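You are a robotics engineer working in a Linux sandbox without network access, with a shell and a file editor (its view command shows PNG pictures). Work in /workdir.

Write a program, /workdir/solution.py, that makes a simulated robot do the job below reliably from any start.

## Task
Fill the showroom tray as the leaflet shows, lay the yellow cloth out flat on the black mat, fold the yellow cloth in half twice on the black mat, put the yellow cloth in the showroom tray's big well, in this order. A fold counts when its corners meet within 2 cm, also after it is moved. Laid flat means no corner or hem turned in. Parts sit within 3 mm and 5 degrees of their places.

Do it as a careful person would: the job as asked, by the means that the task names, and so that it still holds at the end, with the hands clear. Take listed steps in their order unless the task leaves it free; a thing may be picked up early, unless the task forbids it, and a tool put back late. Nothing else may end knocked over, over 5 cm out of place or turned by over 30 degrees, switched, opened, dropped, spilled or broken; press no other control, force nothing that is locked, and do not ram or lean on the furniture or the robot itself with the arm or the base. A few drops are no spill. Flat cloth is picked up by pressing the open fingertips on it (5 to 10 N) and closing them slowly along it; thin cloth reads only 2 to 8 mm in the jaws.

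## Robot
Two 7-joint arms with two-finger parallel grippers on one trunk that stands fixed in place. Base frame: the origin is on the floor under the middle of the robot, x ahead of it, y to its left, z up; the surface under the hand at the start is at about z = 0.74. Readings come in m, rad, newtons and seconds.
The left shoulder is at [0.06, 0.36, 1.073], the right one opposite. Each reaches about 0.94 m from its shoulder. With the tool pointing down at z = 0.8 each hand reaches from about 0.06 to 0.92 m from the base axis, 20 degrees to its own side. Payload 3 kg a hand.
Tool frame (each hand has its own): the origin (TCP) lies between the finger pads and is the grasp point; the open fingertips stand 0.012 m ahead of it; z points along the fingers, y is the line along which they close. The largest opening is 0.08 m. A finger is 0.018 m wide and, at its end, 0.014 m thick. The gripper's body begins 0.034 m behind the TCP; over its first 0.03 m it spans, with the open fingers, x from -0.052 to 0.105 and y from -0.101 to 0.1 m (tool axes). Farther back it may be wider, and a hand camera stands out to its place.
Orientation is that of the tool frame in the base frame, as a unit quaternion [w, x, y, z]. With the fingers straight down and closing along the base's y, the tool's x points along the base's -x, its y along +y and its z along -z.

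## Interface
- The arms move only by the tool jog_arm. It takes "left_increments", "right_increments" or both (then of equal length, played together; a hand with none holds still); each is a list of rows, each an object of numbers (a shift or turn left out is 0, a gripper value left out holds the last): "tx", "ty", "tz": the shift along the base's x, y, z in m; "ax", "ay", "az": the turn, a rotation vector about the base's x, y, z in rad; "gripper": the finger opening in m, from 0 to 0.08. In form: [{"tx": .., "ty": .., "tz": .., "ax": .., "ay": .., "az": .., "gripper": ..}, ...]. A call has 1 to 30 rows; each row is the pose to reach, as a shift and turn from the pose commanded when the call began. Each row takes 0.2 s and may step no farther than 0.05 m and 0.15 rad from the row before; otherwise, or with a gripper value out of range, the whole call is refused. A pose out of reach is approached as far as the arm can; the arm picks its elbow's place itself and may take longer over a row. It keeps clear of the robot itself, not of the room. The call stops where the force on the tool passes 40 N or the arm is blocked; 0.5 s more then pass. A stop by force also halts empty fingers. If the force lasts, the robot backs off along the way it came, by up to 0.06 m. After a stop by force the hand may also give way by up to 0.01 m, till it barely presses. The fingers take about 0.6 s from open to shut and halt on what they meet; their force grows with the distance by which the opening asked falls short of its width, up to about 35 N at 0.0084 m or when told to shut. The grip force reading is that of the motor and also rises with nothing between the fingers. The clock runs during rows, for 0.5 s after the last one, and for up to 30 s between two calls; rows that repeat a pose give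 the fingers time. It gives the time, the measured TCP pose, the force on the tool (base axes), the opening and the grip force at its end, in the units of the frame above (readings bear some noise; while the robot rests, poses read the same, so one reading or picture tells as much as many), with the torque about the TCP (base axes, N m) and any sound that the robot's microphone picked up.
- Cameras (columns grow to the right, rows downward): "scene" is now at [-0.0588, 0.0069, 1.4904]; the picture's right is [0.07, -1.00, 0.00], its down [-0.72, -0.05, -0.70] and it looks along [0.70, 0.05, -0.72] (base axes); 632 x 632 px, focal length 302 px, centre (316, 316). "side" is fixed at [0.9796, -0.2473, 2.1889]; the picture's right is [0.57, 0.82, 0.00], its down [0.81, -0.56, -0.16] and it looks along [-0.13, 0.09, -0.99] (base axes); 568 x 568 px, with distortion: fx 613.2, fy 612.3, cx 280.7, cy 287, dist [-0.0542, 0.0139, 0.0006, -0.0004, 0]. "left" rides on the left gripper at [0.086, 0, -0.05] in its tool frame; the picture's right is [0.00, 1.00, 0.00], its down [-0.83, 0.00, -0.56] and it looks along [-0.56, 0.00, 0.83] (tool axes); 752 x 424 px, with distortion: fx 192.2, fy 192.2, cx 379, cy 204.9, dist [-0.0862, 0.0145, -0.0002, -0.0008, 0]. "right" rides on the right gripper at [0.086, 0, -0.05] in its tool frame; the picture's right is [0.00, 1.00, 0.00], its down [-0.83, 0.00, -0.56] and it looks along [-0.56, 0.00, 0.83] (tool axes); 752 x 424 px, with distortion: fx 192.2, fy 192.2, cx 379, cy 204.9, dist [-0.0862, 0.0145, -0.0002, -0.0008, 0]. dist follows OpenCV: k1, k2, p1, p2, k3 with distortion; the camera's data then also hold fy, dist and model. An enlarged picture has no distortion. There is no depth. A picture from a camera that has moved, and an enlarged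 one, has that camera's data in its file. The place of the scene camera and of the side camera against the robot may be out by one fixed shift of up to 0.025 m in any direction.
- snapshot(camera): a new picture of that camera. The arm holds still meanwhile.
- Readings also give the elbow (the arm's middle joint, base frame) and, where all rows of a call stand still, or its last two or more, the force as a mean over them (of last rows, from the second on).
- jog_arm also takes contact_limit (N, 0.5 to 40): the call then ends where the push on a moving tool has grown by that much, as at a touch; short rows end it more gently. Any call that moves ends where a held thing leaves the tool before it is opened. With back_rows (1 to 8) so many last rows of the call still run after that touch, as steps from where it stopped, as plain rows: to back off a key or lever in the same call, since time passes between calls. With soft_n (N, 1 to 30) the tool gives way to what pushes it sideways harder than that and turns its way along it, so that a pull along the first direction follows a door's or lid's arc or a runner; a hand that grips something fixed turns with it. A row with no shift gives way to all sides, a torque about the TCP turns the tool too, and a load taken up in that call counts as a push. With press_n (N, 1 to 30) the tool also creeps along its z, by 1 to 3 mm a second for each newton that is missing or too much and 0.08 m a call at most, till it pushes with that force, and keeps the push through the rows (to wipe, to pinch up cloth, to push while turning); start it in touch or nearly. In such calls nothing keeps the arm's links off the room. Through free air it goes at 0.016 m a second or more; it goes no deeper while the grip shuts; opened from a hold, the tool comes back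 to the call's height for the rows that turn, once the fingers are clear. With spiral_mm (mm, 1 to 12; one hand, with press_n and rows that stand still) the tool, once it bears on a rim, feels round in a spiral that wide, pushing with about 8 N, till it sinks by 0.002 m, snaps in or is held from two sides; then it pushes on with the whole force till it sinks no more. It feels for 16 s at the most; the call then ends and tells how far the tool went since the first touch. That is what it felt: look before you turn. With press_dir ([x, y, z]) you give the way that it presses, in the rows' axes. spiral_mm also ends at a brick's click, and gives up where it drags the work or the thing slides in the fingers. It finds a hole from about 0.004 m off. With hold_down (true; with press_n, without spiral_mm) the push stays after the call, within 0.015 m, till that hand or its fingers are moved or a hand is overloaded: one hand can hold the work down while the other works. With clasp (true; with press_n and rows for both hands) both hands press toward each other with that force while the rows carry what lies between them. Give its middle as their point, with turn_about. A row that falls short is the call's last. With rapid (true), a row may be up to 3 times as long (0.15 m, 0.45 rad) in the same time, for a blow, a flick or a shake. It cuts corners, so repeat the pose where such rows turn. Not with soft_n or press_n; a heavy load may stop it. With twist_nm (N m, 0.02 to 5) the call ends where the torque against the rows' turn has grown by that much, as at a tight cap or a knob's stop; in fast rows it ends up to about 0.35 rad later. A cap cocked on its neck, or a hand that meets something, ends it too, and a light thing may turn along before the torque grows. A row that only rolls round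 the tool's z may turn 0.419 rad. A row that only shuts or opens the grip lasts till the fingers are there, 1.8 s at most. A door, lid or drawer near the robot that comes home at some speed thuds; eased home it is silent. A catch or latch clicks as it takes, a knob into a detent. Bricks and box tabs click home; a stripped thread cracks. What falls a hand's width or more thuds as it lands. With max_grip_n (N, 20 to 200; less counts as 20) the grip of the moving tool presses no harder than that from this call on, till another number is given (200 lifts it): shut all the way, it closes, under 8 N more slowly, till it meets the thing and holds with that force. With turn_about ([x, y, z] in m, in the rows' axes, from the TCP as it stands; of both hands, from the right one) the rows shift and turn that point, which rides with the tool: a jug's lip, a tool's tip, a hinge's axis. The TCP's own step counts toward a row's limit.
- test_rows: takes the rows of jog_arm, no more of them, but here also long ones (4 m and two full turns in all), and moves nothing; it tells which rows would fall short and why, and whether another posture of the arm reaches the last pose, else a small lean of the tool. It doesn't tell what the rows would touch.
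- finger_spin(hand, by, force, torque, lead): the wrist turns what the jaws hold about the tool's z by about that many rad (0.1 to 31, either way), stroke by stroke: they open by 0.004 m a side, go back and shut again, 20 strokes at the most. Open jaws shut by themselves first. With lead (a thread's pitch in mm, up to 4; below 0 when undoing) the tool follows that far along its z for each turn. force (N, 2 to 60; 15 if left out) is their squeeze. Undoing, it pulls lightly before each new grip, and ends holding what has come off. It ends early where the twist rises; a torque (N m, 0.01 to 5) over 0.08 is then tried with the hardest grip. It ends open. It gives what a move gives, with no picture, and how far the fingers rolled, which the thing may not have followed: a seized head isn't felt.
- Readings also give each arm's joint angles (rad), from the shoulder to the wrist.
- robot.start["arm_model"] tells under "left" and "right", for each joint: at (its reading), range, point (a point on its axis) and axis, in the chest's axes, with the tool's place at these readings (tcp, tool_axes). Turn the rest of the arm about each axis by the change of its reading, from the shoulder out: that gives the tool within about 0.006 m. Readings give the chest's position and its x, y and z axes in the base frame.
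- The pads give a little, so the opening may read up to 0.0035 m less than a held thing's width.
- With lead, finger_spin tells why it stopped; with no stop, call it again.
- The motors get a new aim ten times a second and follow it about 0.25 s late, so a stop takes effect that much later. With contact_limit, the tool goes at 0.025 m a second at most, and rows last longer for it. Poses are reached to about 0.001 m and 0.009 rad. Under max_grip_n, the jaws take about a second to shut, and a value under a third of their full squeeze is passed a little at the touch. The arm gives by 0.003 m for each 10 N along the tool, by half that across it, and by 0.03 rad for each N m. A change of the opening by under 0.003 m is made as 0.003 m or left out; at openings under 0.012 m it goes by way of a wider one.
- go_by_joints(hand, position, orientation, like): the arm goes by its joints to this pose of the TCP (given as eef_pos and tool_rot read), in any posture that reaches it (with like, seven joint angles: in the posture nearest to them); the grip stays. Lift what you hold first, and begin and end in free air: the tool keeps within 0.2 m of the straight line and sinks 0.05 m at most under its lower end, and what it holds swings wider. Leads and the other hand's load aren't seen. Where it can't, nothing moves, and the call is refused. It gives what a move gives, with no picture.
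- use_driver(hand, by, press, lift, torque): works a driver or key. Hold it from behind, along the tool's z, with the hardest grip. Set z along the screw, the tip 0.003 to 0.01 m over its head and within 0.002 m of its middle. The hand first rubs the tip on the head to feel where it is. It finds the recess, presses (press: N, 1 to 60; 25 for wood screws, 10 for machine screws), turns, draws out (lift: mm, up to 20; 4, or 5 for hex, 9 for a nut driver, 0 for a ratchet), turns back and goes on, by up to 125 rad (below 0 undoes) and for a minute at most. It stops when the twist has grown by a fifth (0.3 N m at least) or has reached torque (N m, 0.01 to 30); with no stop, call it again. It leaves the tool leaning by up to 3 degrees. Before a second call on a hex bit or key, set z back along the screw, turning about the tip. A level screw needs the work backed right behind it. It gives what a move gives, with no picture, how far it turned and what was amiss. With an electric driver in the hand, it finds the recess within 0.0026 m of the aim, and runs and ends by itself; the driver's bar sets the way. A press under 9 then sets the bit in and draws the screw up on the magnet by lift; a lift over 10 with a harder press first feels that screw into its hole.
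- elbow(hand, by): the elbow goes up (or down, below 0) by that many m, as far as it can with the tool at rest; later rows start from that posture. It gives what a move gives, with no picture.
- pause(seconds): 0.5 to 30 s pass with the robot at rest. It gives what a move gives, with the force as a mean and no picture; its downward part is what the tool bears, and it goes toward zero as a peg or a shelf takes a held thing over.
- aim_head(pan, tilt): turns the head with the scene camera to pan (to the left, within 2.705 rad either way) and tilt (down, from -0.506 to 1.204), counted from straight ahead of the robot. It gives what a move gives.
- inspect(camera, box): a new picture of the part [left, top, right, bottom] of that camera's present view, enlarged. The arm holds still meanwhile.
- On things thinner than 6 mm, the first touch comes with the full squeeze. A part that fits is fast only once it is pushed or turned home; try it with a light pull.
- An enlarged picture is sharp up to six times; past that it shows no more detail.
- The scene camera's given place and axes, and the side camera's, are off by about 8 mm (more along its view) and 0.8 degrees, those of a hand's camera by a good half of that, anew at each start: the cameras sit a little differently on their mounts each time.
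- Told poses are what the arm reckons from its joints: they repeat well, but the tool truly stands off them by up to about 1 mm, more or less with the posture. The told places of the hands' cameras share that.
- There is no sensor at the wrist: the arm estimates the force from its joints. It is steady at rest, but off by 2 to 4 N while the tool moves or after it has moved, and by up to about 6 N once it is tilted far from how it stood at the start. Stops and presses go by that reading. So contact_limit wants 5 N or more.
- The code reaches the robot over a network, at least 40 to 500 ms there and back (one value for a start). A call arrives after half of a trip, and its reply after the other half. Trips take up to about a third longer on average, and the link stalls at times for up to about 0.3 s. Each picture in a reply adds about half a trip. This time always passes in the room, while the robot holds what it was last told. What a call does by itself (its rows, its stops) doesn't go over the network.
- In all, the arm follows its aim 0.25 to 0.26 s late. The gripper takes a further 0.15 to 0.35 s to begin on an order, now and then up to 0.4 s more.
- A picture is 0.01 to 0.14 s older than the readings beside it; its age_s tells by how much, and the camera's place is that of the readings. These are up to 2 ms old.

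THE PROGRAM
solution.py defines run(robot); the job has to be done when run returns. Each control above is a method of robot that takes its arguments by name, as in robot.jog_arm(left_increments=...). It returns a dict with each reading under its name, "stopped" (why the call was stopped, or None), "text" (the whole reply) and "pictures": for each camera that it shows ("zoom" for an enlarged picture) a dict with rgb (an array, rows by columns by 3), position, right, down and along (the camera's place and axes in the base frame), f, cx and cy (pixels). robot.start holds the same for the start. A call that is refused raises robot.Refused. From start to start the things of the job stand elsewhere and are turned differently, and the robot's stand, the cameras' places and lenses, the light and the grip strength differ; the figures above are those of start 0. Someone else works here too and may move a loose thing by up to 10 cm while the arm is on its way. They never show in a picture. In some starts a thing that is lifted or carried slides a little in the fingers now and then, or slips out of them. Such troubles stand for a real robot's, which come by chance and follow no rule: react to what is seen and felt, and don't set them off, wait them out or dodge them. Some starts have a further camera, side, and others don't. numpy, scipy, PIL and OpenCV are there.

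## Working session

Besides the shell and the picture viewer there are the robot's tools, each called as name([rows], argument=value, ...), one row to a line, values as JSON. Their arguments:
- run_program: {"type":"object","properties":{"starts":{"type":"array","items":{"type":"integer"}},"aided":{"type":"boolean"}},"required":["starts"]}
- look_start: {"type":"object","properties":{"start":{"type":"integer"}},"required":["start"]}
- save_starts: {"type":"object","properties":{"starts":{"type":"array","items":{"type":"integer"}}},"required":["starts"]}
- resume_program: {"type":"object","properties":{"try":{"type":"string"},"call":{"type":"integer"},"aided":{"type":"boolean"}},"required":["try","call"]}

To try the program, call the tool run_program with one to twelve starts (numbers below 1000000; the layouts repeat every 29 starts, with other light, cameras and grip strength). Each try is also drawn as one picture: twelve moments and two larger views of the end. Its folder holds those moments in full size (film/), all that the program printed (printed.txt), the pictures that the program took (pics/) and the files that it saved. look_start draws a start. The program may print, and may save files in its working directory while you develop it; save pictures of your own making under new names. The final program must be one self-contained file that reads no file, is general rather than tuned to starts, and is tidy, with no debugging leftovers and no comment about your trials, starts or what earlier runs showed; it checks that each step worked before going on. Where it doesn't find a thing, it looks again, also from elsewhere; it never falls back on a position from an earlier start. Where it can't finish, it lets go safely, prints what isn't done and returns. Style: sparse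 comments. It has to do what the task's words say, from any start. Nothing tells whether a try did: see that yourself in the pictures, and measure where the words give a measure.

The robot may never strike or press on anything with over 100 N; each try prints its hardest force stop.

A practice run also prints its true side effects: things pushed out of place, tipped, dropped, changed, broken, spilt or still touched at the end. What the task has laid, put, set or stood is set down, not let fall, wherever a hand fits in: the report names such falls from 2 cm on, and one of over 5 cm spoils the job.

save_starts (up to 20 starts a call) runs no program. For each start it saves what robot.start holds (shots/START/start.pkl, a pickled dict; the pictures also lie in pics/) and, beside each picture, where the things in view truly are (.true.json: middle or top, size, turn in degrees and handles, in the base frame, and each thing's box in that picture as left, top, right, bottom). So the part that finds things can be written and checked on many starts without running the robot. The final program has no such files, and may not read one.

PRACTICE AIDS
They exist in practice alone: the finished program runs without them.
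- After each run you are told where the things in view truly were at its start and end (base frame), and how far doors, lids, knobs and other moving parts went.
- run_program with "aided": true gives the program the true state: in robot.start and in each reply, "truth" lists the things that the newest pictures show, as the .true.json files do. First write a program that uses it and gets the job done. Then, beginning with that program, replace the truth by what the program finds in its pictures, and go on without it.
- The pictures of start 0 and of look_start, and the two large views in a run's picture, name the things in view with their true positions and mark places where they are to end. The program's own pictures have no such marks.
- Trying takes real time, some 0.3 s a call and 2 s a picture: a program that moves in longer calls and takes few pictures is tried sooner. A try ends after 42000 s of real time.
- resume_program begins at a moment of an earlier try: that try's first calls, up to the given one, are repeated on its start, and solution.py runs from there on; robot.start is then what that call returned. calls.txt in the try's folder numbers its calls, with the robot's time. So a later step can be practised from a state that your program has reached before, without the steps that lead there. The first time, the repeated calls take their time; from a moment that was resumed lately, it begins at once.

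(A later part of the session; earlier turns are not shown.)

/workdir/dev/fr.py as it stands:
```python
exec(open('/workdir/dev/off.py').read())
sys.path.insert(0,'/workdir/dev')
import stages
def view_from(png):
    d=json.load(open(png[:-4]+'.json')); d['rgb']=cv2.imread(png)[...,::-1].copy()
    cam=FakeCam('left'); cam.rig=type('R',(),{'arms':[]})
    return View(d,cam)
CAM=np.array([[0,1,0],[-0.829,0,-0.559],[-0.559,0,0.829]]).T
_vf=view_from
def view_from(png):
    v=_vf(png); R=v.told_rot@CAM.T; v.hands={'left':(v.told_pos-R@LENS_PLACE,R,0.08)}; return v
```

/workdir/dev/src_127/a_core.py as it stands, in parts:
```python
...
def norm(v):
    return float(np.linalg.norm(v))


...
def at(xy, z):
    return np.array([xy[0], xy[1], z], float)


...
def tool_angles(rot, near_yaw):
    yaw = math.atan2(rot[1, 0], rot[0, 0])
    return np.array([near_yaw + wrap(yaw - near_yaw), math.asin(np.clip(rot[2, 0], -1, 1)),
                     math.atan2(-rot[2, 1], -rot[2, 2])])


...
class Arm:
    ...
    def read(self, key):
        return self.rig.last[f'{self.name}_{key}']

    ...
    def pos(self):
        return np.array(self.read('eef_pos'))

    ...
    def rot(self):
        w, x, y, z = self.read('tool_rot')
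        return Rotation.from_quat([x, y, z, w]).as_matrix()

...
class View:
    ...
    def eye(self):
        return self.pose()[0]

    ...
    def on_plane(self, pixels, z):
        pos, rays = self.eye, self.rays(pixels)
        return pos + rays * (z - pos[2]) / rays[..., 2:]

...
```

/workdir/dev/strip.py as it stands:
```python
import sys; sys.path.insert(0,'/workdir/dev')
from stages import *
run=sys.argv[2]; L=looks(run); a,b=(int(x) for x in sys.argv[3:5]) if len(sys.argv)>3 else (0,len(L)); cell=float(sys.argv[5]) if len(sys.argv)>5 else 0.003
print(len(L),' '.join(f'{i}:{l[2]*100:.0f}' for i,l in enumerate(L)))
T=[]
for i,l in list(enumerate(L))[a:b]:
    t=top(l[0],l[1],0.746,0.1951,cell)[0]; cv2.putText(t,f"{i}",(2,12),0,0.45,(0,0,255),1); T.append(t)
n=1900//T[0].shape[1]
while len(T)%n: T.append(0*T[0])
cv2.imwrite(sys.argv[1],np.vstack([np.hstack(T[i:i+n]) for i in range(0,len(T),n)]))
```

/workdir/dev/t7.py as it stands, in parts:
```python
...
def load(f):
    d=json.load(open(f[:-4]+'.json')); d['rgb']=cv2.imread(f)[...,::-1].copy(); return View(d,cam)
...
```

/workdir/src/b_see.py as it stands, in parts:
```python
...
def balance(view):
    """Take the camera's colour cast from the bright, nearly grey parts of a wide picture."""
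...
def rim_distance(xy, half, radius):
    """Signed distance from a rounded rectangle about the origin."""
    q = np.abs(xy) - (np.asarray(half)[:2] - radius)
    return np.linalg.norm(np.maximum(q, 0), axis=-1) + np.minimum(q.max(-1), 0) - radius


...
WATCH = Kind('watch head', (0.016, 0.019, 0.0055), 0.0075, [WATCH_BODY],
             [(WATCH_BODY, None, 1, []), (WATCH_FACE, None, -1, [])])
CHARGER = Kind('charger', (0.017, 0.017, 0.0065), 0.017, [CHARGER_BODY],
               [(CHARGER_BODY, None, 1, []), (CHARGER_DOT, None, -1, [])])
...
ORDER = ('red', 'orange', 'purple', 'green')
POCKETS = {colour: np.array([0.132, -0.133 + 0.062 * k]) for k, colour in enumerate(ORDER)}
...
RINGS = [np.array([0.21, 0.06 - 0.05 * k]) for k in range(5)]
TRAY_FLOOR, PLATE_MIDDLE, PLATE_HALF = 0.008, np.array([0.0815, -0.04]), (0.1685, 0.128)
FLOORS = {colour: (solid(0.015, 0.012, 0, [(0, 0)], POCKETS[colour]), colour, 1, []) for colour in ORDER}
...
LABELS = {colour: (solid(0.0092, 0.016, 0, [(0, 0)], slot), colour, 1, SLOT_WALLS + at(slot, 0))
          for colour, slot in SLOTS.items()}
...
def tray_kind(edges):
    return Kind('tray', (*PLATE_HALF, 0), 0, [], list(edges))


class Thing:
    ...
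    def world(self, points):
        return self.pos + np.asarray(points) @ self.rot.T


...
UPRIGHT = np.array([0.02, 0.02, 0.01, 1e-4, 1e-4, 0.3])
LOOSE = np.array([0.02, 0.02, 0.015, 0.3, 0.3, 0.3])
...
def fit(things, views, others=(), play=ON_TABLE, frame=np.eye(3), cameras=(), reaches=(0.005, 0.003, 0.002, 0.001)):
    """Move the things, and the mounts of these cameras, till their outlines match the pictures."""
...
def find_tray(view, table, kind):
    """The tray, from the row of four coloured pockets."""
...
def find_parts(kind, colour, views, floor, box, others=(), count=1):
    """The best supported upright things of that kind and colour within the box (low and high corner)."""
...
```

View /tmp/a268.png

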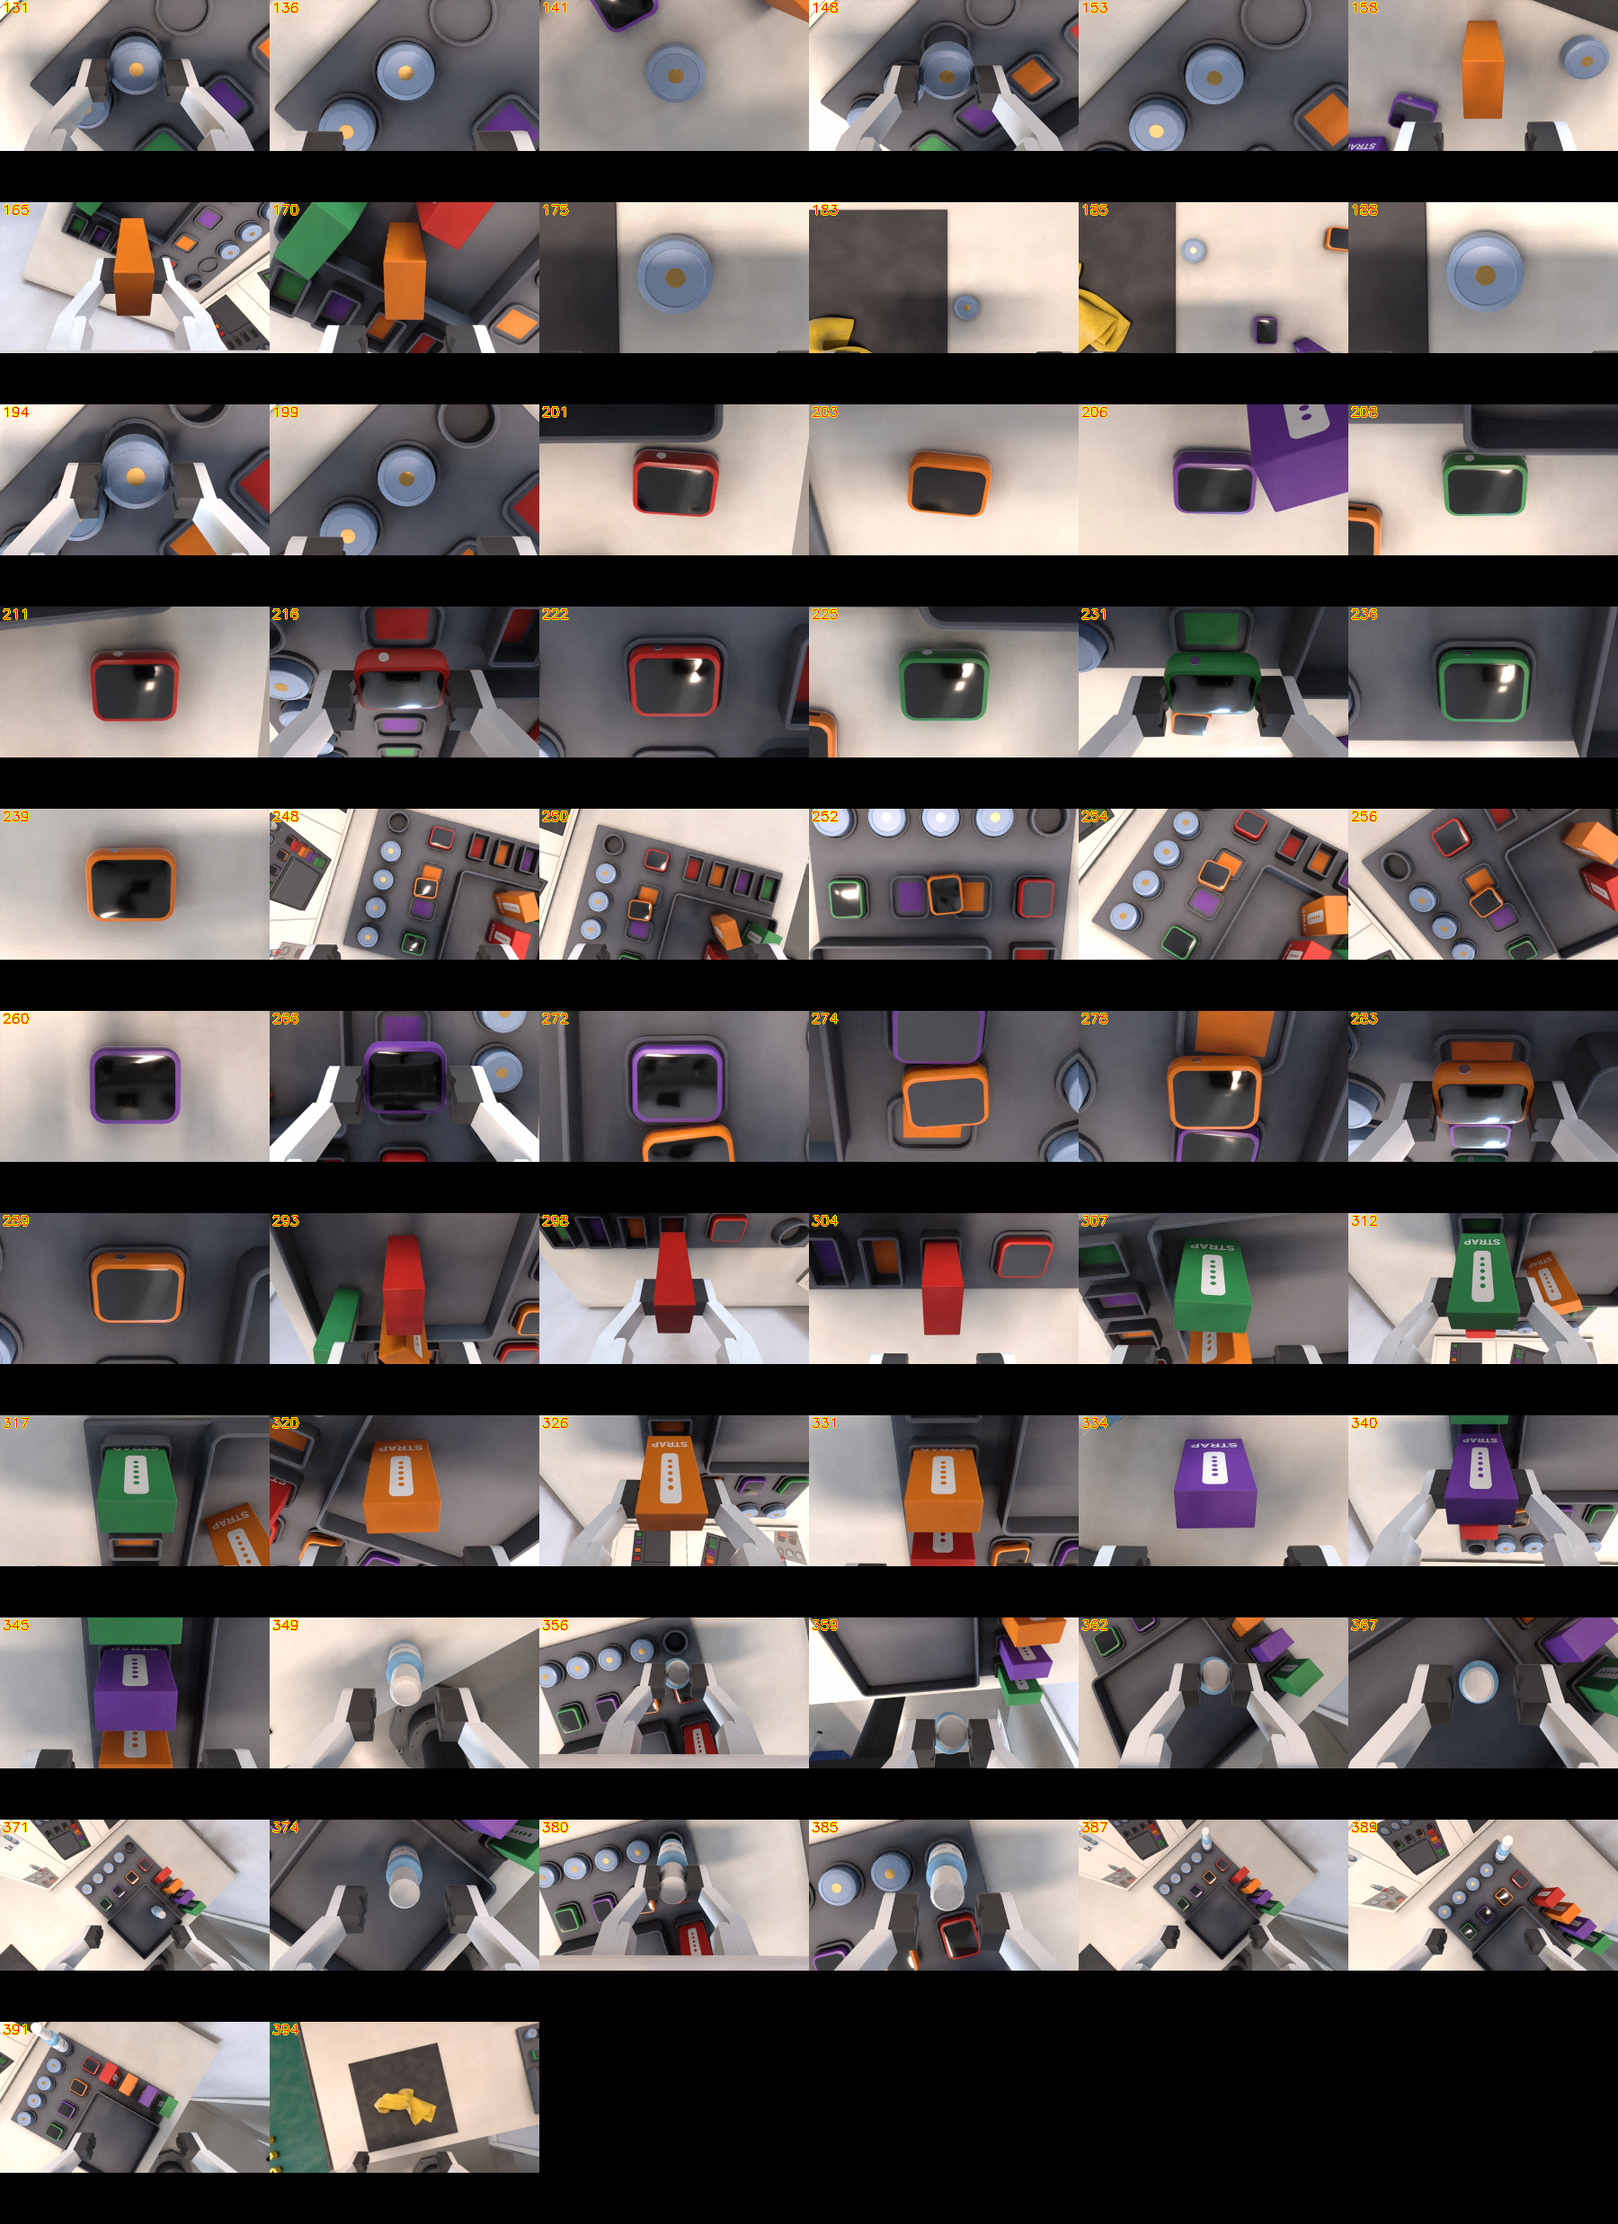

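```bash
cd /workdir && python3 - <<'E'
import cv2,numpy as np
r='runs/127_start268/pics/'
T=[cv2.resize(cv2.imread(r+f'{n}_zoom.png'),(752,424)) for n in (222,289,278,283,236,272)]
cv2.imwrite('/tmp/b268.png',np.vstack([np.hstack(T[i:i+2]) for i in (0,2,4)]))
E
cat > /tmp/t268.py <<'E'
exec(open('/workdir/dev/fr.py').read())
run='runs/127_start268/pics/'
w=view_from(run+'003_right.png'); balance(w)
def V(n):
    v=view_from(run+f'{n}_zoom.png'); v.camera.gain=w.camera.gain; return v
for n in (211,216,222,225,231,236,260,266,272,274,278,283,289):
    v=V(n); p,R,_=v.hands['left']; print(n,p,tool_angles(R,0))
E
python3 /tmp/t268.py; grep -n "" runs/127_start268/calls.txt | sed -n 225,250p | cut -d: -f2 | tr '\n' ';'
```

```text
211 [ 0.6212 -0.2551  0.8455] [-1.6779 -0.0028 -0.001 ]
216 [ 0.823  -0.5183  0.7955] [-1.5741 -0.0045  0.0043]
222 [ 0.822  -0.5188  0.8548] [-1.5748 -0.0107  0.0034]
225 [ 0.7684 -0.2617  0.8474] [-1.5578  0.0028  0.0008]
231 [ 0.8219 -0.3314  0.7952] [-1.5665  0.0007  0.0035]
236 [ 0.8215 -0.3311  0.8555] [-1.5672 -0.0005  0.0033]
260 [ 0.708  -0.1167  0.8457] [-1.5994  0.4954  0.0066]
266 [ 0.819  -0.398   0.8358] [1.5616 0.4974 0.0046]
272 [ 0.8182 -0.397   0.8541] [1.5557 0.4995 0.0049]
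274 [ 0.8104 -0.366   0.8754] [ 1.5741 -0.0072  0.0005]
278 [ 0.828  -0.4289  0.8465] [-1.4711 -0.0034  0.0053]
283 [ 0.8222 -0.4564  0.7781] [-1.5679 -0.0017  0.005 ]
289 [ 0.8215 -0.4558  0.8554] [-1.5765 -0.002   0.0046]
225 376.3 s jog_arm;226 377.9 s jog_arm;227 380.0 s jog_arm;228 384.6 s jog_arm;229 386.2 s jog_arm;230 386.3 s inspect;231 389.4 s jog_arm;232 390.8 s jog_arm;233 392.4 s jog_arm;234 393.8 s jog_arm;235 393.9 s inspect;236 395.4 s jog_arm;237 395.4 s inspect;238 400.1 s jog_arm;239 401.9 s jog_arm;240 402.0 s snapshot;241 402.1 s inspect;242 406.1 s jog_arm;243 407.4 s jog_arm;244 408.4 s jog_arm;245 409.4 s jog_arm;246 409.6 s inspect;247 410.6 s jog_arm;248 412.0 s jog_arm;249 413.6 s jog_arm;250 415.0 s jog_arm;
```

View /tmp/b268.png

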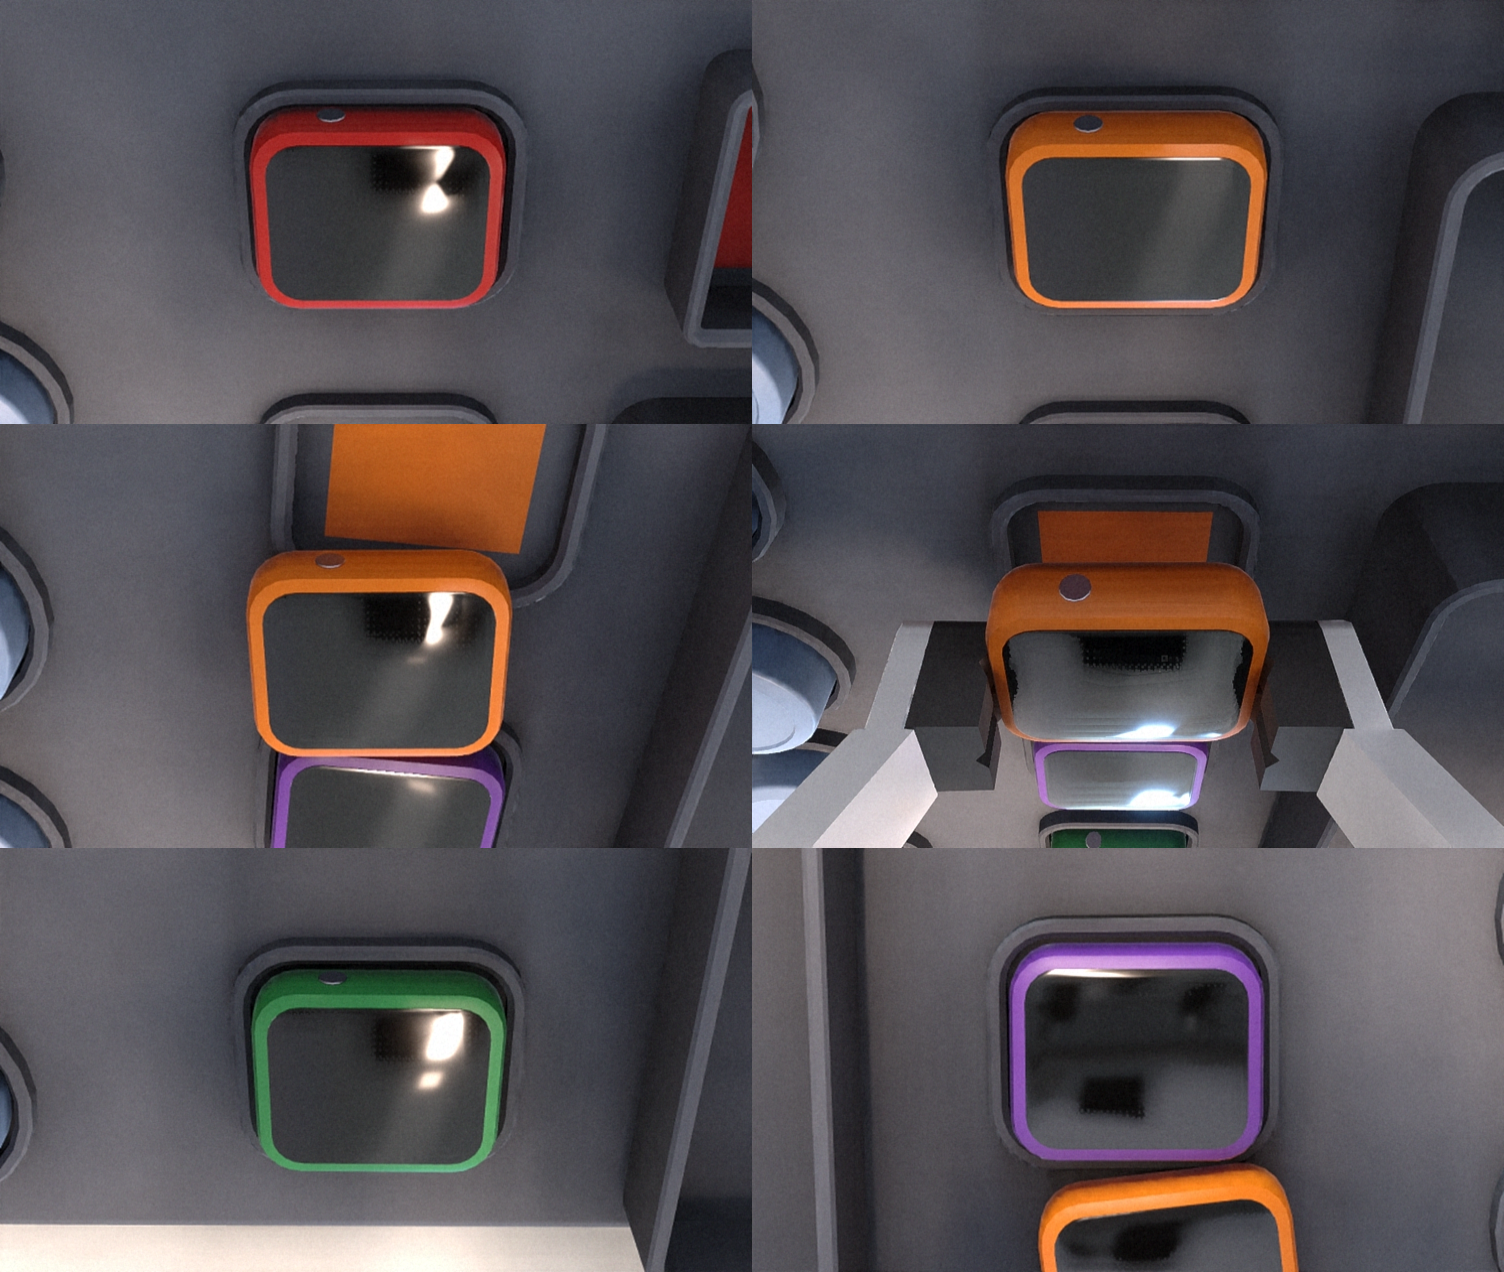

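```bash
cd /workdir && cat > /tmp/tilt.py <<'E'
exec(open('/workdir/dev/fr.py').read())
from multiprocessing import Pool
TIPPED=np.array([0.02,0.02,3e-5,0.1,0.1,0.3])
def one(run):
    out=[]
    w=view_from(sorted(glob.glob(run+'/pics/*_right.png'))[1]); balance(w)
    tray=find_tray(w,0.74,tray_kind(FLOORS.values()))
    if not tray: return out
    for p in sorted(glob.glob(run+'/pics/*_zoom.json')):
        d=json.load(open(p))
        if not (0.88<d['position'][2]<0.99 and d['position'][1]<-0.15): continue
        v=view_from(p[:-5]+'.png'); v.camera.gain=w.camera.gain; pos,R,_=v.hands['left']
        if abs(pos[2]-0.855)>0.003: continue
        v.hands={'left':(pos,R,0.046)}
        c=v.on_plane(v.size/2,0.754); loc=((c-tray.pos)@tray.rot)[:2]; lp=((pos-tray.pos)@tray.rot)[:2]
        for kind,col,xy in [(WATCH,k,POCKETS[k]) for k in ORDER]+[(CHARGER,'blue',r) for r in RINGS[:4]]:
            if norm(lp-xy)<0.024:
                t=Thing(kind,col,at(pos,0.748+kind.half[2]),tray.yaw-math.pi/2); t.sunk=0.749+kind.rim
                fit([t],[v],reaches=(0.01,0.008,0.006,0.005,0.003,0.002,0.001,0.001))
                u=copy.copy(t); fit([u],[v],play=TIPPED,reaches=(0.002,0.001,0.001))
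                out.append((kind.name,math.acos(u.rot[2,2]),t.support,u.support,p[5:-10]))
    return out
R=sum(Pool(4).map(one,sorted(glob.glob('runs/12[267]_*'))),[])
for k in ('watch head','charger'):
    r=sorted([x for x in R if x[0]==k],key=lambda x:-x[1]); print(k,len(r),np.percentile([x[1] for x in r],[50,90,99]))
    for x in r[:10]: print('  %.3f %.2f %.2f %s'%x[1:])
E
time python3 /tmp/tilt.py
```

```text
watch head 143 [0.0582 0.1128 0.1625]
  0.176 0.34 0.44 127_start264/pics/246
  0.166 0.36 0.53 126_start258/pics/203
  0.157 0.43 0.55 126_start252/pics/218
  0.157 0.43 0.55 127_start252/pics/218
  0.150 0.37 0.56 122_start233/pics/252
  0.150 0.35 0.51 127_start263/pics/391
  0.138 0.41 0.58 127_start267/pics/197
  0.131 0.35 0.50 126_start252/pics/185
  0.131 0.43 0.62 122_start226/pics/205
  0.131 0.42 0.58 127_start264/pics/232
charger 145 [0.0526 0.075  0.0883]
  0.091 0.45 0.45 127_start264/pics/117
  0.090 0.48 0.52 127_start268/pics/136
  0.086 0.51 0.53 127_start268/pics/199
  0.083 0.48 0.47 127_start268/pics/083
  0.082 0.50 0.60 127_start268/pics/153
  0.081 0.51 0.58 122_start226/pics/098
  0.080 0.47 0.45 127_start263/pics/100
  0.079 0.47 0.45 127_start263/pics/220
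  0.077 0.52 0.58 127_start267/pics/112
  0.077 0.40 0.40 127_start264/pics/162
real	0m17.586s
user	0m31.007s
sys	0m1.643s
```

```bash
cd /workdir && cat > dev/cal.py <<'E'
exec(open('/workdir/dev/fr.py').read())
def num(p): return int(p.split('/')[-1].split('_')[0])
def calibrated(run):
    rs=sorted(glob.glob(run+'/pics/*_right.png'),key=num)
    w=view_from(rs[1]); balance(w); cam=w.camera
    tray=find_tray(w,0.74,tray_kind(FLOORS.values()))
    if not tray: return None,None
    def V(p,width=0.08):
        v=view_from(p); v.camera=cam; pos,R,_=v.hands['left']; v.hands={'left':(pos,R,width)}; return v
    views=[w]+[V(p) for p in sorted(glob.glob(run+'/pics/*_zoom.png'),key=num) if num(p)<num(rs[2])]
    tray.pos[2]=0.748; tray.kind=tray_kind([*FLOORS.values(),*LABELS.values()])
    fit([tray],views,cameras=[cam],reaches=(0.012,0.012,0.008,0.005,0.003,0.002,0.001,0.001))
    return tray,V
E
cat > /tmp/tilt.py <<'E'
exec(open('/workdir/dev/cal.py').read())
from multiprocessing import Pool
def one(run):
    out=[]
    tray,V=calibrated(run)
    if not tray: return out
    for p in sorted(glob.glob(run+'/pics/*_zoom.json')):
        d=json.load(open(p))
        if not (0.88<d['position'][2]<0.99 and d['position'][1]<-0.15): continue
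        v=V(p[:-5]+'.png',0.046); pos,R,_=v.hands['left']
        if abs(pos[2]-0.855)>0.003: continue
        lp=((pos-tray.pos)@tray.rot)[:2]
        for kind,col,xy in [(WATCH,k,POCKETS[k]) for k in ORDER]+[(CHARGER,'blue',r) for r in RINGS[:4]]:
            if norm(lp-xy)<0.024:
                g=Thing(kind,col,tray.world(at(xy,kind.half[2])),tray.yaw-math.pi/2); t=copy.copy(g); t.sunk=0.749+kind.rim
                fit([t],[v],reaches=(0.006,0.005,0.003,0.002,0.001,0.001))
                u=copy.copy(t); fit([u],[v],play=LOOSE,reaches=(0.002,0.002,0.001,0.001))
                out.append((kind.name,math.acos(u.rot[2,2]),t.support,u.support,1000*norm(t.pos-g.pos),1000*(u.pos[2]-g.pos[2]),1000*norm((u.pos-g.pos)[:2]),p[5:-10]))
    return out
R=sum(Pool(4).map(one,sorted(glob.glob('runs/12[267]_*'))),[])
for k in ('watch head','charger'):
    r=sorted([x for x in R if x[0]==k],key=lambda x:-x[1]); print(k,len(r)); print(np.percentile([x[1:-1] for x in r],[1,10,50,90,99],axis=0))
    for x in r[:8]+[x for x in r if '268' in x[-1][:12]]: print('  %.3f %.2f %.2f off %.1f dz %.1f dxy %.1f %s'%x[1:])
E
time python3 /tmp/tilt.py
```

```text
watch head 143
[[0.0043 0.5673 0.6777 0.0477 1.4759 0.3424]
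 [0.012  0.641  0.7842 0.2113 1.9306 0.7129]
 [0.0301 0.7217 0.8545 0.5227 2.6064 1.5212]
 [0.043  0.827  0.8649 0.8241 3.4967 2.278 ]
 [0.1293 0.8455 0.8691 1.1397 3.8486 2.6285]]
  0.211 0.71 0.79 off 0.7 dz 2.7 dxy 0.7 122_start231/pics/191
  0.131 0.67 0.79 off 0.6 dz 2.4 dxy 0.9 126_start261/pics/540
  0.127 0.53 0.76 off 0.7 dz 3.5 dxy 2.5 127_start268/pics/289
  0.116 0.62 0.81 off 0.5 dz 2.5 dxy 1.0 126_start253/pics/268
  0.104 0.64 0.80 off 0.3 dz 1.9 dxy 0.4 127_start263/pics/391
  0.090 0.60 0.71 off 1.2 dz 2.2 dxy 1.8 127_start264/pics/246
  0.064 0.68 0.74 off 0.7 dz 2.3 dxy 1.7 127_start262/pics/251
  0.049 0.55 0.67 off 0.9 dz 3.7 dxy 2.2 126_start261/pics/223
  0.127 0.53 0.76 off 0.7 dz 3.5 dxy 2.5 127_start268/pics/289
  0.038 0.77 0.86 off 0.1 dz 2.6 dxy 0.9 127_start268/pics/272
  0.024 0.75 0.86 off 0.7 dz 2.5 dxy 2.3 127_start268/pics/222
  0.020 0.75 0.86 off 0.2 dz 2.5 dxy 1.4 127_start268/pics/236
charger 145
[[0.0022 0.7458 0.7458 0.0789 0.6149 0.1673]
 [0.0039 0.7541 0.7541 0.2098 1.2464 0.5312]
 [0.0104 0.7541 0.7581 0.5369 2.0975 1.129 ]
 [0.0166 0.7656 0.7692 0.969  3.1781 1.6809]
 [0.0226 0.7812 0.7826 1.3162 3.8849 2.2832]]
  0.046 0.71 0.79 off 0.5 dz 2.7 dxy 1.2 127_start263/pics/501
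  0.023 0.75 0.75 off 0.4 dz 1.8 dxy 1.2 127_start265/pics/088
  0.022 0.77 0.77 off 0.3 dz 2.5 dxy 0.7 127_start263/pics/131
  0.021 0.76 0.76 off 1.1 dz 2.5 dxy 1.7 127_start262/pics/093
  0.020 0.75 0.75 off 0.2 dz 1.0 dxy 0.8 127_start270/pics/092
  0.019 0.75 0.76 off 0.6 dz 1.0 dxy 0.3 127_start270/pics/156
  0.019 0.77 0.77 off 0.4 dz 2.9 dxy 1.4 127_start263/pics/220
  0.019 0.75 0.75 off 1.0 dz 1.5 dxy 0.3 127_start252/pics/098
  0.017 0.76 0.76 off 0.2 dz 3.3 dxy 1.1 127_start268/pics/083
  0.011 0.77 0.77 off 0.9 dz 3.6 dxy 2.1 127_start268/pics/136
  0.010 0.76 0.77 off 0.6 dz 3.5 dxy 1.2 127_start268/pics/153
  0.006 0.76 0.77 off 0.8 dz 3.6 dxy 0.8 127_start268/pics/199
real	0m26.765s
user	0m50.311s
sys	0m0.896s
```

```bash
cd /workdir && cat > /tmp/t268.py <<'E'
exec(open('/workdir/dev/cal.py').read())
run='runs/127_start268'
tray,V=calibrated(run); print(tray.pos,tray.yaw,tray.support)
def floor(xy): return 0.74+0.008*(rim_distance((xy-tray.pos[:2])@tray.rot[:2,:2]-PLATE_MIDDLE,PLATE_HALF,0)<0)
vs=[V(run+f'/pics/{n}_zoom.png') for n in (248,250,252,254,256)]
c=np.array([0.828,-0.429])
_bf=best_fit
def best_fit(g,*a,**k):
    p0=g[0].pos.copy(); t=_bf(g,*a,**k); print('   guess',p0,'->',t.pos,round(t.support,2),t.rot[2]); return t
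for use in (vs[:2],vs[2:]):
    t,=find_parts(WATCH,'orange',use,floor,(c-0.03,c+0.03)); print(t.pos,t.support,t.rot[2])
fit([t],vs,reaches=(0.003,0.002,0.001)); print(t.pos,t.support)
fit([t],vs,play=UPRIGHT,reaches=(0.003,0.002,0.001)); print('upright',t.pos,t.support)
for kind,col,xy in [(WATCH,k,POCKETS[k]) for k in ('red','green')]+[(CHARGER,'blue',r) for r in RINGS[:4]]:
    t=Thing(kind,col,tray.world(at(xy,kind.half[2])),tray.yaw-math.pi/2); g=t.pos.copy()
    fit([t],vs,play=UPRIGHT,reaches=(0.003,0.002,0.001)); print(col,(t.pos-g)*1000,t.support)
E
python3 /tmp/t268.py
cat > /tmp/uns.py <<'E'
exec(open('/workdir/dev/cal.py').read())
from multiprocessing import Pool
def one(run):
    out=[]
    tray,V=calibrated(run)
    if not tray: return out
    zs=sorted(glob.glob(run+'/pics/*_zoom.json'),key=num)
    heads=[k for k,p in enumerate(zs) if json.load(open(p))['position'][2]>1.4]
    if len(heads)<3: return out
    vs=[V(p[:-5]+'.png') for p in zs[heads[2]-2:heads[2]]]
    if any(abs(v.eye[2]-1.0)>0.01 for v in vs): print(run,'?',[num(zs[k]) for k in heads]); return out
    for kind,col,xy in [(WATCH,k,POCKETS[k]) for k in ORDER]+[(CHARGER,'blue',r) for r in RINGS[:4]]:
        g=Thing(kind,col,tray.world(at(xy,kind.half[2])),tray.yaw-math.pi/2); t=copy.copy(g); t.sunk=0.749+kind.rim
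        fit([t],vs,reaches=(0.004,0.002,0.001))
        u=copy.copy(t); fit([u],vs,play=LOOSE,reaches=(0.002,0.002,0.001,0.001))
        out.append((kind.name,1000*norm(t.pos-g.pos),t.support,u.support,math.acos(u.rot[2,2]),1000*(u.pos[2]-g.pos[2]),1000*norm((u.pos-g.pos)),run[5:]+col))
    return out
R=sum(Pool(4).map(one,sorted(glob.glob('runs/12[267]_*'))),[])
for k in ('watch head','charger'):
    r=sorted([x for x in R if x[0]==k],key=lambda x:-x[1]); print(k,len(r)); print(np.percentile([x[1:-1] for x in r],[1,10,50,90,99],axis=0))
    for x in r[:8]+[x for x in r if '268' in x[-1][:12]]: print('  off %.1f %.2f %.2f tilt %.3f dz %.1f d %.1f %s'%x[1:])
E
python3 /tmp/uns.py; cat src/f_main.py
```

```text
[ 0.6883 -0.3849  0.748 ] -0.000836359935104499 0.92645365
   guess [ 0.825  -0.4305  0.7535] -> [ 0.8253 -0.4295  0.7535] 0.5 [-0. -0.  1.]
   guess [ 0.8253 -0.4295  0.7635] -> [ 0.8251 -0.4289  0.7565] 0.62 [-0.2982 -0.004   0.9545]
   guess [ 0.8235 -0.4005  0.7535] -> [ 0.8224 -0.3991  0.7535] 0.18 [-0.  0.  1.]
   guess [ 0.8224 -0.3991  0.7635] -> [ 0.8253 -0.4288  0.756 ] 0.62 [-0.329   0.0296  0.9439]
   guess [ 0.846  -0.456   0.7535] -> [ 0.8485 -0.4555  0.7535] 0.07 [ 0. -0.  1.]
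   guess [ 0.8485 -0.4555  0.7635] -> [ 0.8245 -0.4566  0.7516] 0.33 [-0.8191 -0.1445  0.5551]
[ 0.8251 -0.4289  0.7565] 0.6230769 [-0.2982 -0.004   0.9545]
   guess [ 0.825  -0.429   0.7535] -> [ 0.8256 -0.4291  0.7535] 0.49 [-0.  0.  1.]
   guess [ 0.8256 -0.4291  0.7635] -> [ 0.8251 -0.4288  0.7572] 0.66 [-0.0882  0.0213  0.9959]
[ 0.8251 -0.4288  0.7572] 0.6612774 [-0.0882  0.0213  0.9959]
[ 0.8251 -0.429   0.7572] 0.63713205
upright [ 0.8251 -0.429   0.757 ] 0.6321706
red [-0.0637 -1.0623  0.057 ] 0.69984204
green [-0.2261  0.5004 -0.4388] 0.7577084
blue [ 0.2601  0.7902 -0.5812] 0.7819905
blue [ 0.1366 -0.6232 -0.1978] 0.7739938
blue [-0.2991 -0.0754  0.0825] 0.8299712
blue [-0.3317  0.2301  0.3516] 0.84659094
runs/122_start226 ? [53, 64, 373, 397, 421, 444]
runs/122_start227 ? [60, 71, 442, 476, 500, 523, 568, 591]
runs/122_start228 ? [59, 70, 360, 390, 433, 457]
runs/126_start256 ? [59, 70, 390, 426, 450, 474, 497, 532, 573]
runs/126_start257 ? [60, 71, 385, 414, 437, 462, 497, 552, 587, 610, 632, 655, 696, 730, 762, 785, 808, 853, 875]
runs/127_start267 ? [52, 63, 357, 380]
runs/127_start268 ? [55, 67, 406, 430, 522, 546, 570]
runs/127_start269 ? [53, 65, 321, 346, 456, 491, 540, 564, 588, 612, 636, 658]
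runs/122_start223 ? [52, 64, 335, 359, 403, 438, 463, 486]
runs/122_start224 ? [59, 70, 347, 372]
runs/122_start225 ? [59, 70, 388, 412]
runs/126_start240 ? [53, 64, 317, 342, 510, 535, 558, 581, 606, 634, 657, 680, 715, 748, 770]
runs/126_start241 ? [61, 73, 365, 389, 412]
runs/126_start252 ? [53, 64, 340, 365, 457, 481, 577, 607, 631, 653, 676, 699, 723, 747, 770, 794, 819, 841, 864, 894, 915, 939, 978, 1001, 1025, 1048, 1072, 1099, 1123, 1146, 1168, 1192, 1215, 1239, 1262, 1286, 1318, 1341, 1471, 1517, 1540, 1564, 1587, 1610, 1633, 1661, 1685, 1710, 1734, 1757, 1780, 1842, 1865, 1888, 1911, 1964, 1988, 2021, 2044, 2209, 2232, 2329, 2351, 2374, 2396, 2419, 2441, 2464, 2502, 2524, 2552, 2575, 2597, 2619, 2646, 2669, 2691, 2713, 2740, 2762, 2784, 2808, 2831, 2853, 2881, 2904, 2928, 2951, 2973]
runs/127_start252 ? [52, 64, 325, 351, 376]
runs/127_start262 ? [67, 78, 358, 383]
runs/122_start232 ? [60, 72, 385, 408]
runs/122_start233 ? [67, 78, 365, 390, 420, 444, 467, 502, 540, 573, 597, 793, 816, 864, 888, 911, 934]
runs/122_start243 ? [60, 71, 389, 412, 436]
runs/126_start253 ? [69, 80, 394, 417]
runs/126_start254 ? [57, 68, 399, 452]
runs/126_start255 ? [53, 65, 383, 407, 430]
runs/127_start264 ? [58, 70, 396, 431]
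runs/127_start265 ? [61, 72, 390, 413, 438]
runs/127_start266 ? [52, 63, 365, 389, 422, 445, 469, 504, 527, 552, 608, 631]
runs/122_start229 ? [60, 71, 462, 487, 579, 602, 626, 651]
runs/122_start230 ? [58, 69, 340, 364, 399, 424, 447, 488, 522]
runs/122_start231 ? [59, 70, 405, 428]
runs/126_start259 ? [51, 62, 374, 398, 423, 495, 518, 585, 608, 801, 825, 849, 971, 994, 1037, 1060, 1082, 1117, 1139, 1174, 1197]
runs/126_start260 ? [59, 70, 400, 429, 452, 487, 511]
runs/126_start261 ? [58, 69, 689, 713]
runs/127_start270 ? [65, 76, 368, 393, 430, 469, 494, 518, 551, 575, 634, 656]
runs/127_start271 ? [68, 79, 395, 439, 462, 486, 511, 540]
runs/127_start272 ? [59, 70, 385, 410, 455, 479, 504, 539, 563]
watch head 0


# ---------------------------------------------------------------- the job

def fill_tray(room):
    room.find_tray()
    room.find_leaflet()
    room.locate(STOCK)
    room.calibrate()
    room.find_mat()
    Filler(room).fill()


def fold_cloth(room):
    Folder(room).finish()


def clear_hands(room):
    """Set down whatever is still held, and take both hands up and away."""
    for arm in room.rig.arms:
        if arm.opening == 0:
            arm.go(level(arm.pose, room.table + TIP), speed=0.025, contact_limit=7)
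            arm.grip(min(arm.width + 0.012, 0.08))
        if arm.pos[2] < room.table + 0.15:
            arm.go(level(arm.pose, room.table + 0.16), speed=0.1)
    for arm in room.rig.arms * bool(room.tray):
        room.park(arm)


def run(robot):
    room = Room(Rig(robot))
    left = ['fill the showroom tray', 'lay the cloth flat, fold it twice and put it in the big well']
    try:
        for step in (fill_tray, fold_cloth):
            step(room)
            left.pop(0)
    except (Trouble, robot.Refused) as trouble:
        print(f"Not done: {'; '.join(left)} ({trouble})")
    clear_hands(room)Traceback (most recent call last):
  File "/tmp/uns.py", line 20, in <module>
    r=sorted([x for x in R if x[0]==k],key=lambda x:-x[1]); print(k,len(r)); print(np.percentile([x[1:-1] for x in r],[1,10,50,90,99],axis=0))
                                                                                   ~~~~~~~~~~~~~^^^^^^^^^^^^^^^^^^^^^^^^^^^^^^^^^^^^^^^^^^^^^
    return _quantile_unchecked(
        a, q, axis, out, overwrite_input, method, keepdims, weights)
    return _ureduce(a,
                    func=_quantile_ureduce_func,
    ...<5 lines>...
                    overwrite_input=overwrite_input,
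                    method=method)
    r = func(a, **kwargs)
    result = _quantile(arr,
                       quantiles=q,
    ...<2 lines>...
                       out=out,
                       weights=wgt)
    slices_having_nans = np.isnan(arr[-1, ...])
                                  ~~~^^^^^^^^^
IndexError: index -1 is out of bounds for axis 0 with size 0
```

```bash
cd /workdir && python3 - <<'E'
s=open('/tmp/uns.py').read()
s=s.replace("for p in zs[heads[2]-2:heads[2]]]","for p in [p for p in zs[:heads[2]] if json.load(open(p))['position'][1]<-0.2][-2:]]").replace("[num(zs[k]) for k in heads]","[v.eye for v in vs]")
open('/tmp/uns.py','w').write(s)
E
python3 /tmp/uns.py
```

```text
runs/122_start228 ? [array([ 0.8073, -0.4744,  1.011 ]), array([ 0.6373, -0.552 ,  1.0093])]
runs/127_start264 ? [array([ 0.8575, -0.4692,  0.9898]), array([ 0.6889, -0.5496,  0.9909])]
watch head 128
[[ 0.1484  0.2886  0.4689  0.0076 -4.5968  0.3652]
 [ 0.4838  0.4109  0.5447  0.0316 -0.9896  0.8337]
 [ 0.9226  0.5575  0.5969  0.0857  0.4731  1.4507]
 [ 1.4636  0.6749  0.6828  0.1719  1.3658  2.9347]
 [ 1.7996  0.8062  0.7642  0.2014  2.9996  5.0295]]
  off 1.8 0.37 0.58 tilt 0.134 dz 0.3 d 2.2 127_start272orange
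  off 1.8 0.55 0.56 tilt 0.010 dz -2.7 d 4.1 126_start260green
  off 1.8 0.53 0.17 tilt 0.181 dz -5.1 d 5.4 126_start261green
  off 1.7 0.40 0.57 tilt 0.091 dz 0.2 d 2.1 127_start262orange
  off 1.7 0.53 0.55 tilt 0.059 dz 2.1 d 2.4 122_start227green
  off 1.7 0.38 0.59 tilt 0.115 dz 0.1 d 1.8 126_start256orange
  off 1.7 0.50 0.59 tilt 0.090 dz -0.2 d 1.8 126_start259orange
  off 1.6 0.42 0.59 tilt 0.109 dz 0.0 d 1.9 126_start261orange
  off 1.5 0.42 0.53 tilt 0.089 dz 3.0 d 4.0 127_start268orange
  off 1.2 0.57 0.62 tilt 0.064 dz -0.5 d 1.3 127_start268purple
  off 1.0 0.62 0.66 tilt 0.118 dz -0.7 d 1.5 127_start268red
  off 0.9 0.57 0.62 tilt 0.028 dz -0.8 d 1.1 127_start268green
charger 128
[[ 0.0791  0.6256  0.6587  0.0069 -3.3224  0.2327]
 [ 0.2519  0.6981  0.6902  0.0197 -1.9105  0.6497]
 [ 0.7245  0.7902  0.7838  0.0338 -0.7459  1.3087]
 [ 1.3448  0.8455  0.8378  0.0482  0.2167  2.5634]
 [ 1.6811  0.8657  0.8657  0.0603  3.7129  5.7565]]
  off 1.7 0.73 0.80 tilt 0.035 dz 0.7 d 1.3 122_start224blue
  off 1.7 0.63 0.67 tilt 0.036 dz -3.1 d 3.2 122_start229blue
  off 1.6 0.73 0.73 tilt 0.035 dz -0.9 d 1.4 127_start269blue
  off 1.6 0.78 0.80 tilt 0.009 dz -0.9 d 2.3 127_start252blue
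  off 1.5 0.65 0.69 tilt 0.034 dz -3.4 d 3.8 127_start268blue
  off 1.5 0.62 0.70 tilt 0.052 dz -2.4 d 2.7 122_start229blue
  off 1.5 0.85 0.84 tilt 0.027 dz -0.5 d 1.6 126_start257blue
  off 1.5 0.87 0.86 tilt 0.016 dz -0.9 d 1.2 127_start271blue
  off 1.5 0.65 0.69 tilt 0.034 dz -3.4 d 3.8 127_start268blue
  off 1.1 0.67 0.77 tilt 0.024 dz -2.8 d 3.0 127_start268blue
  off 0.8 0.57 0.69 tilt 0.026 dz -3.8 d 4.4 127_start268blue
  off 0.7 0.72 0.82 tilt 0.022 dz -1.7 d 1.8 127_start268blue
```

```bash
cd /workdir && cat >> /tmp/t268.py <<'E'
t=Thing(WATCH,'orange',[0.8256,-0.4291,0.7535],-1.47); fit([t],vs[2:]); print('flat',t.pos,t.support); fit([t],vs[2:],(),UPRIGHT); print('up',t.pos,t.support)
for kind,col,xy in [(WATCH,k,POCKETS[k]) for k in ('red','green')]+[(CHARGER,'blue',r) for r in RINGS[:4]]:
    t=Thing(kind,col,tray.world(at(xy,kind.half[2])),tray.yaw-math.pi/2); g=t.pos.copy()
    fit([t],vs[2:],(),UPRIGHT); print(col,(t.pos-g)*1000,t.support)
E
python3 /tmp/t268.py | tail -8; grep -n -i "stop\|force" runs/127_start268/calls.txt runs/127_start272/calls.txt | head; python3 dev/strip.py /tmp/s268.png runs/127_start268
```

```text
flat [ 0.8256 -0.4291  0.7535] 0.48806366
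up [ 0.8252 -0.4291  0.757 ] 0.6252311
red [-0.0548 -1.0566  0.0595] 0.7235142
green [-0.3256  0.7791 -0.5103] 0.7301061
blue [ 0.2408  0.8743 -0.6559] 0.7553957
blue [ 0.0732 -0.4654  0.0016] 0.78835976
blue [-0.4096  0.17    0.2674] 0.8
blue [-0.4281  0.468   0.6139] 0.8282846
18 0:23 1:69 2:68 3:97 4:26 5:75 6:76 7:72 8:100 9:100 10:101 11:101 12:28 13:27 14:26 15:26 16:30 17:30
```

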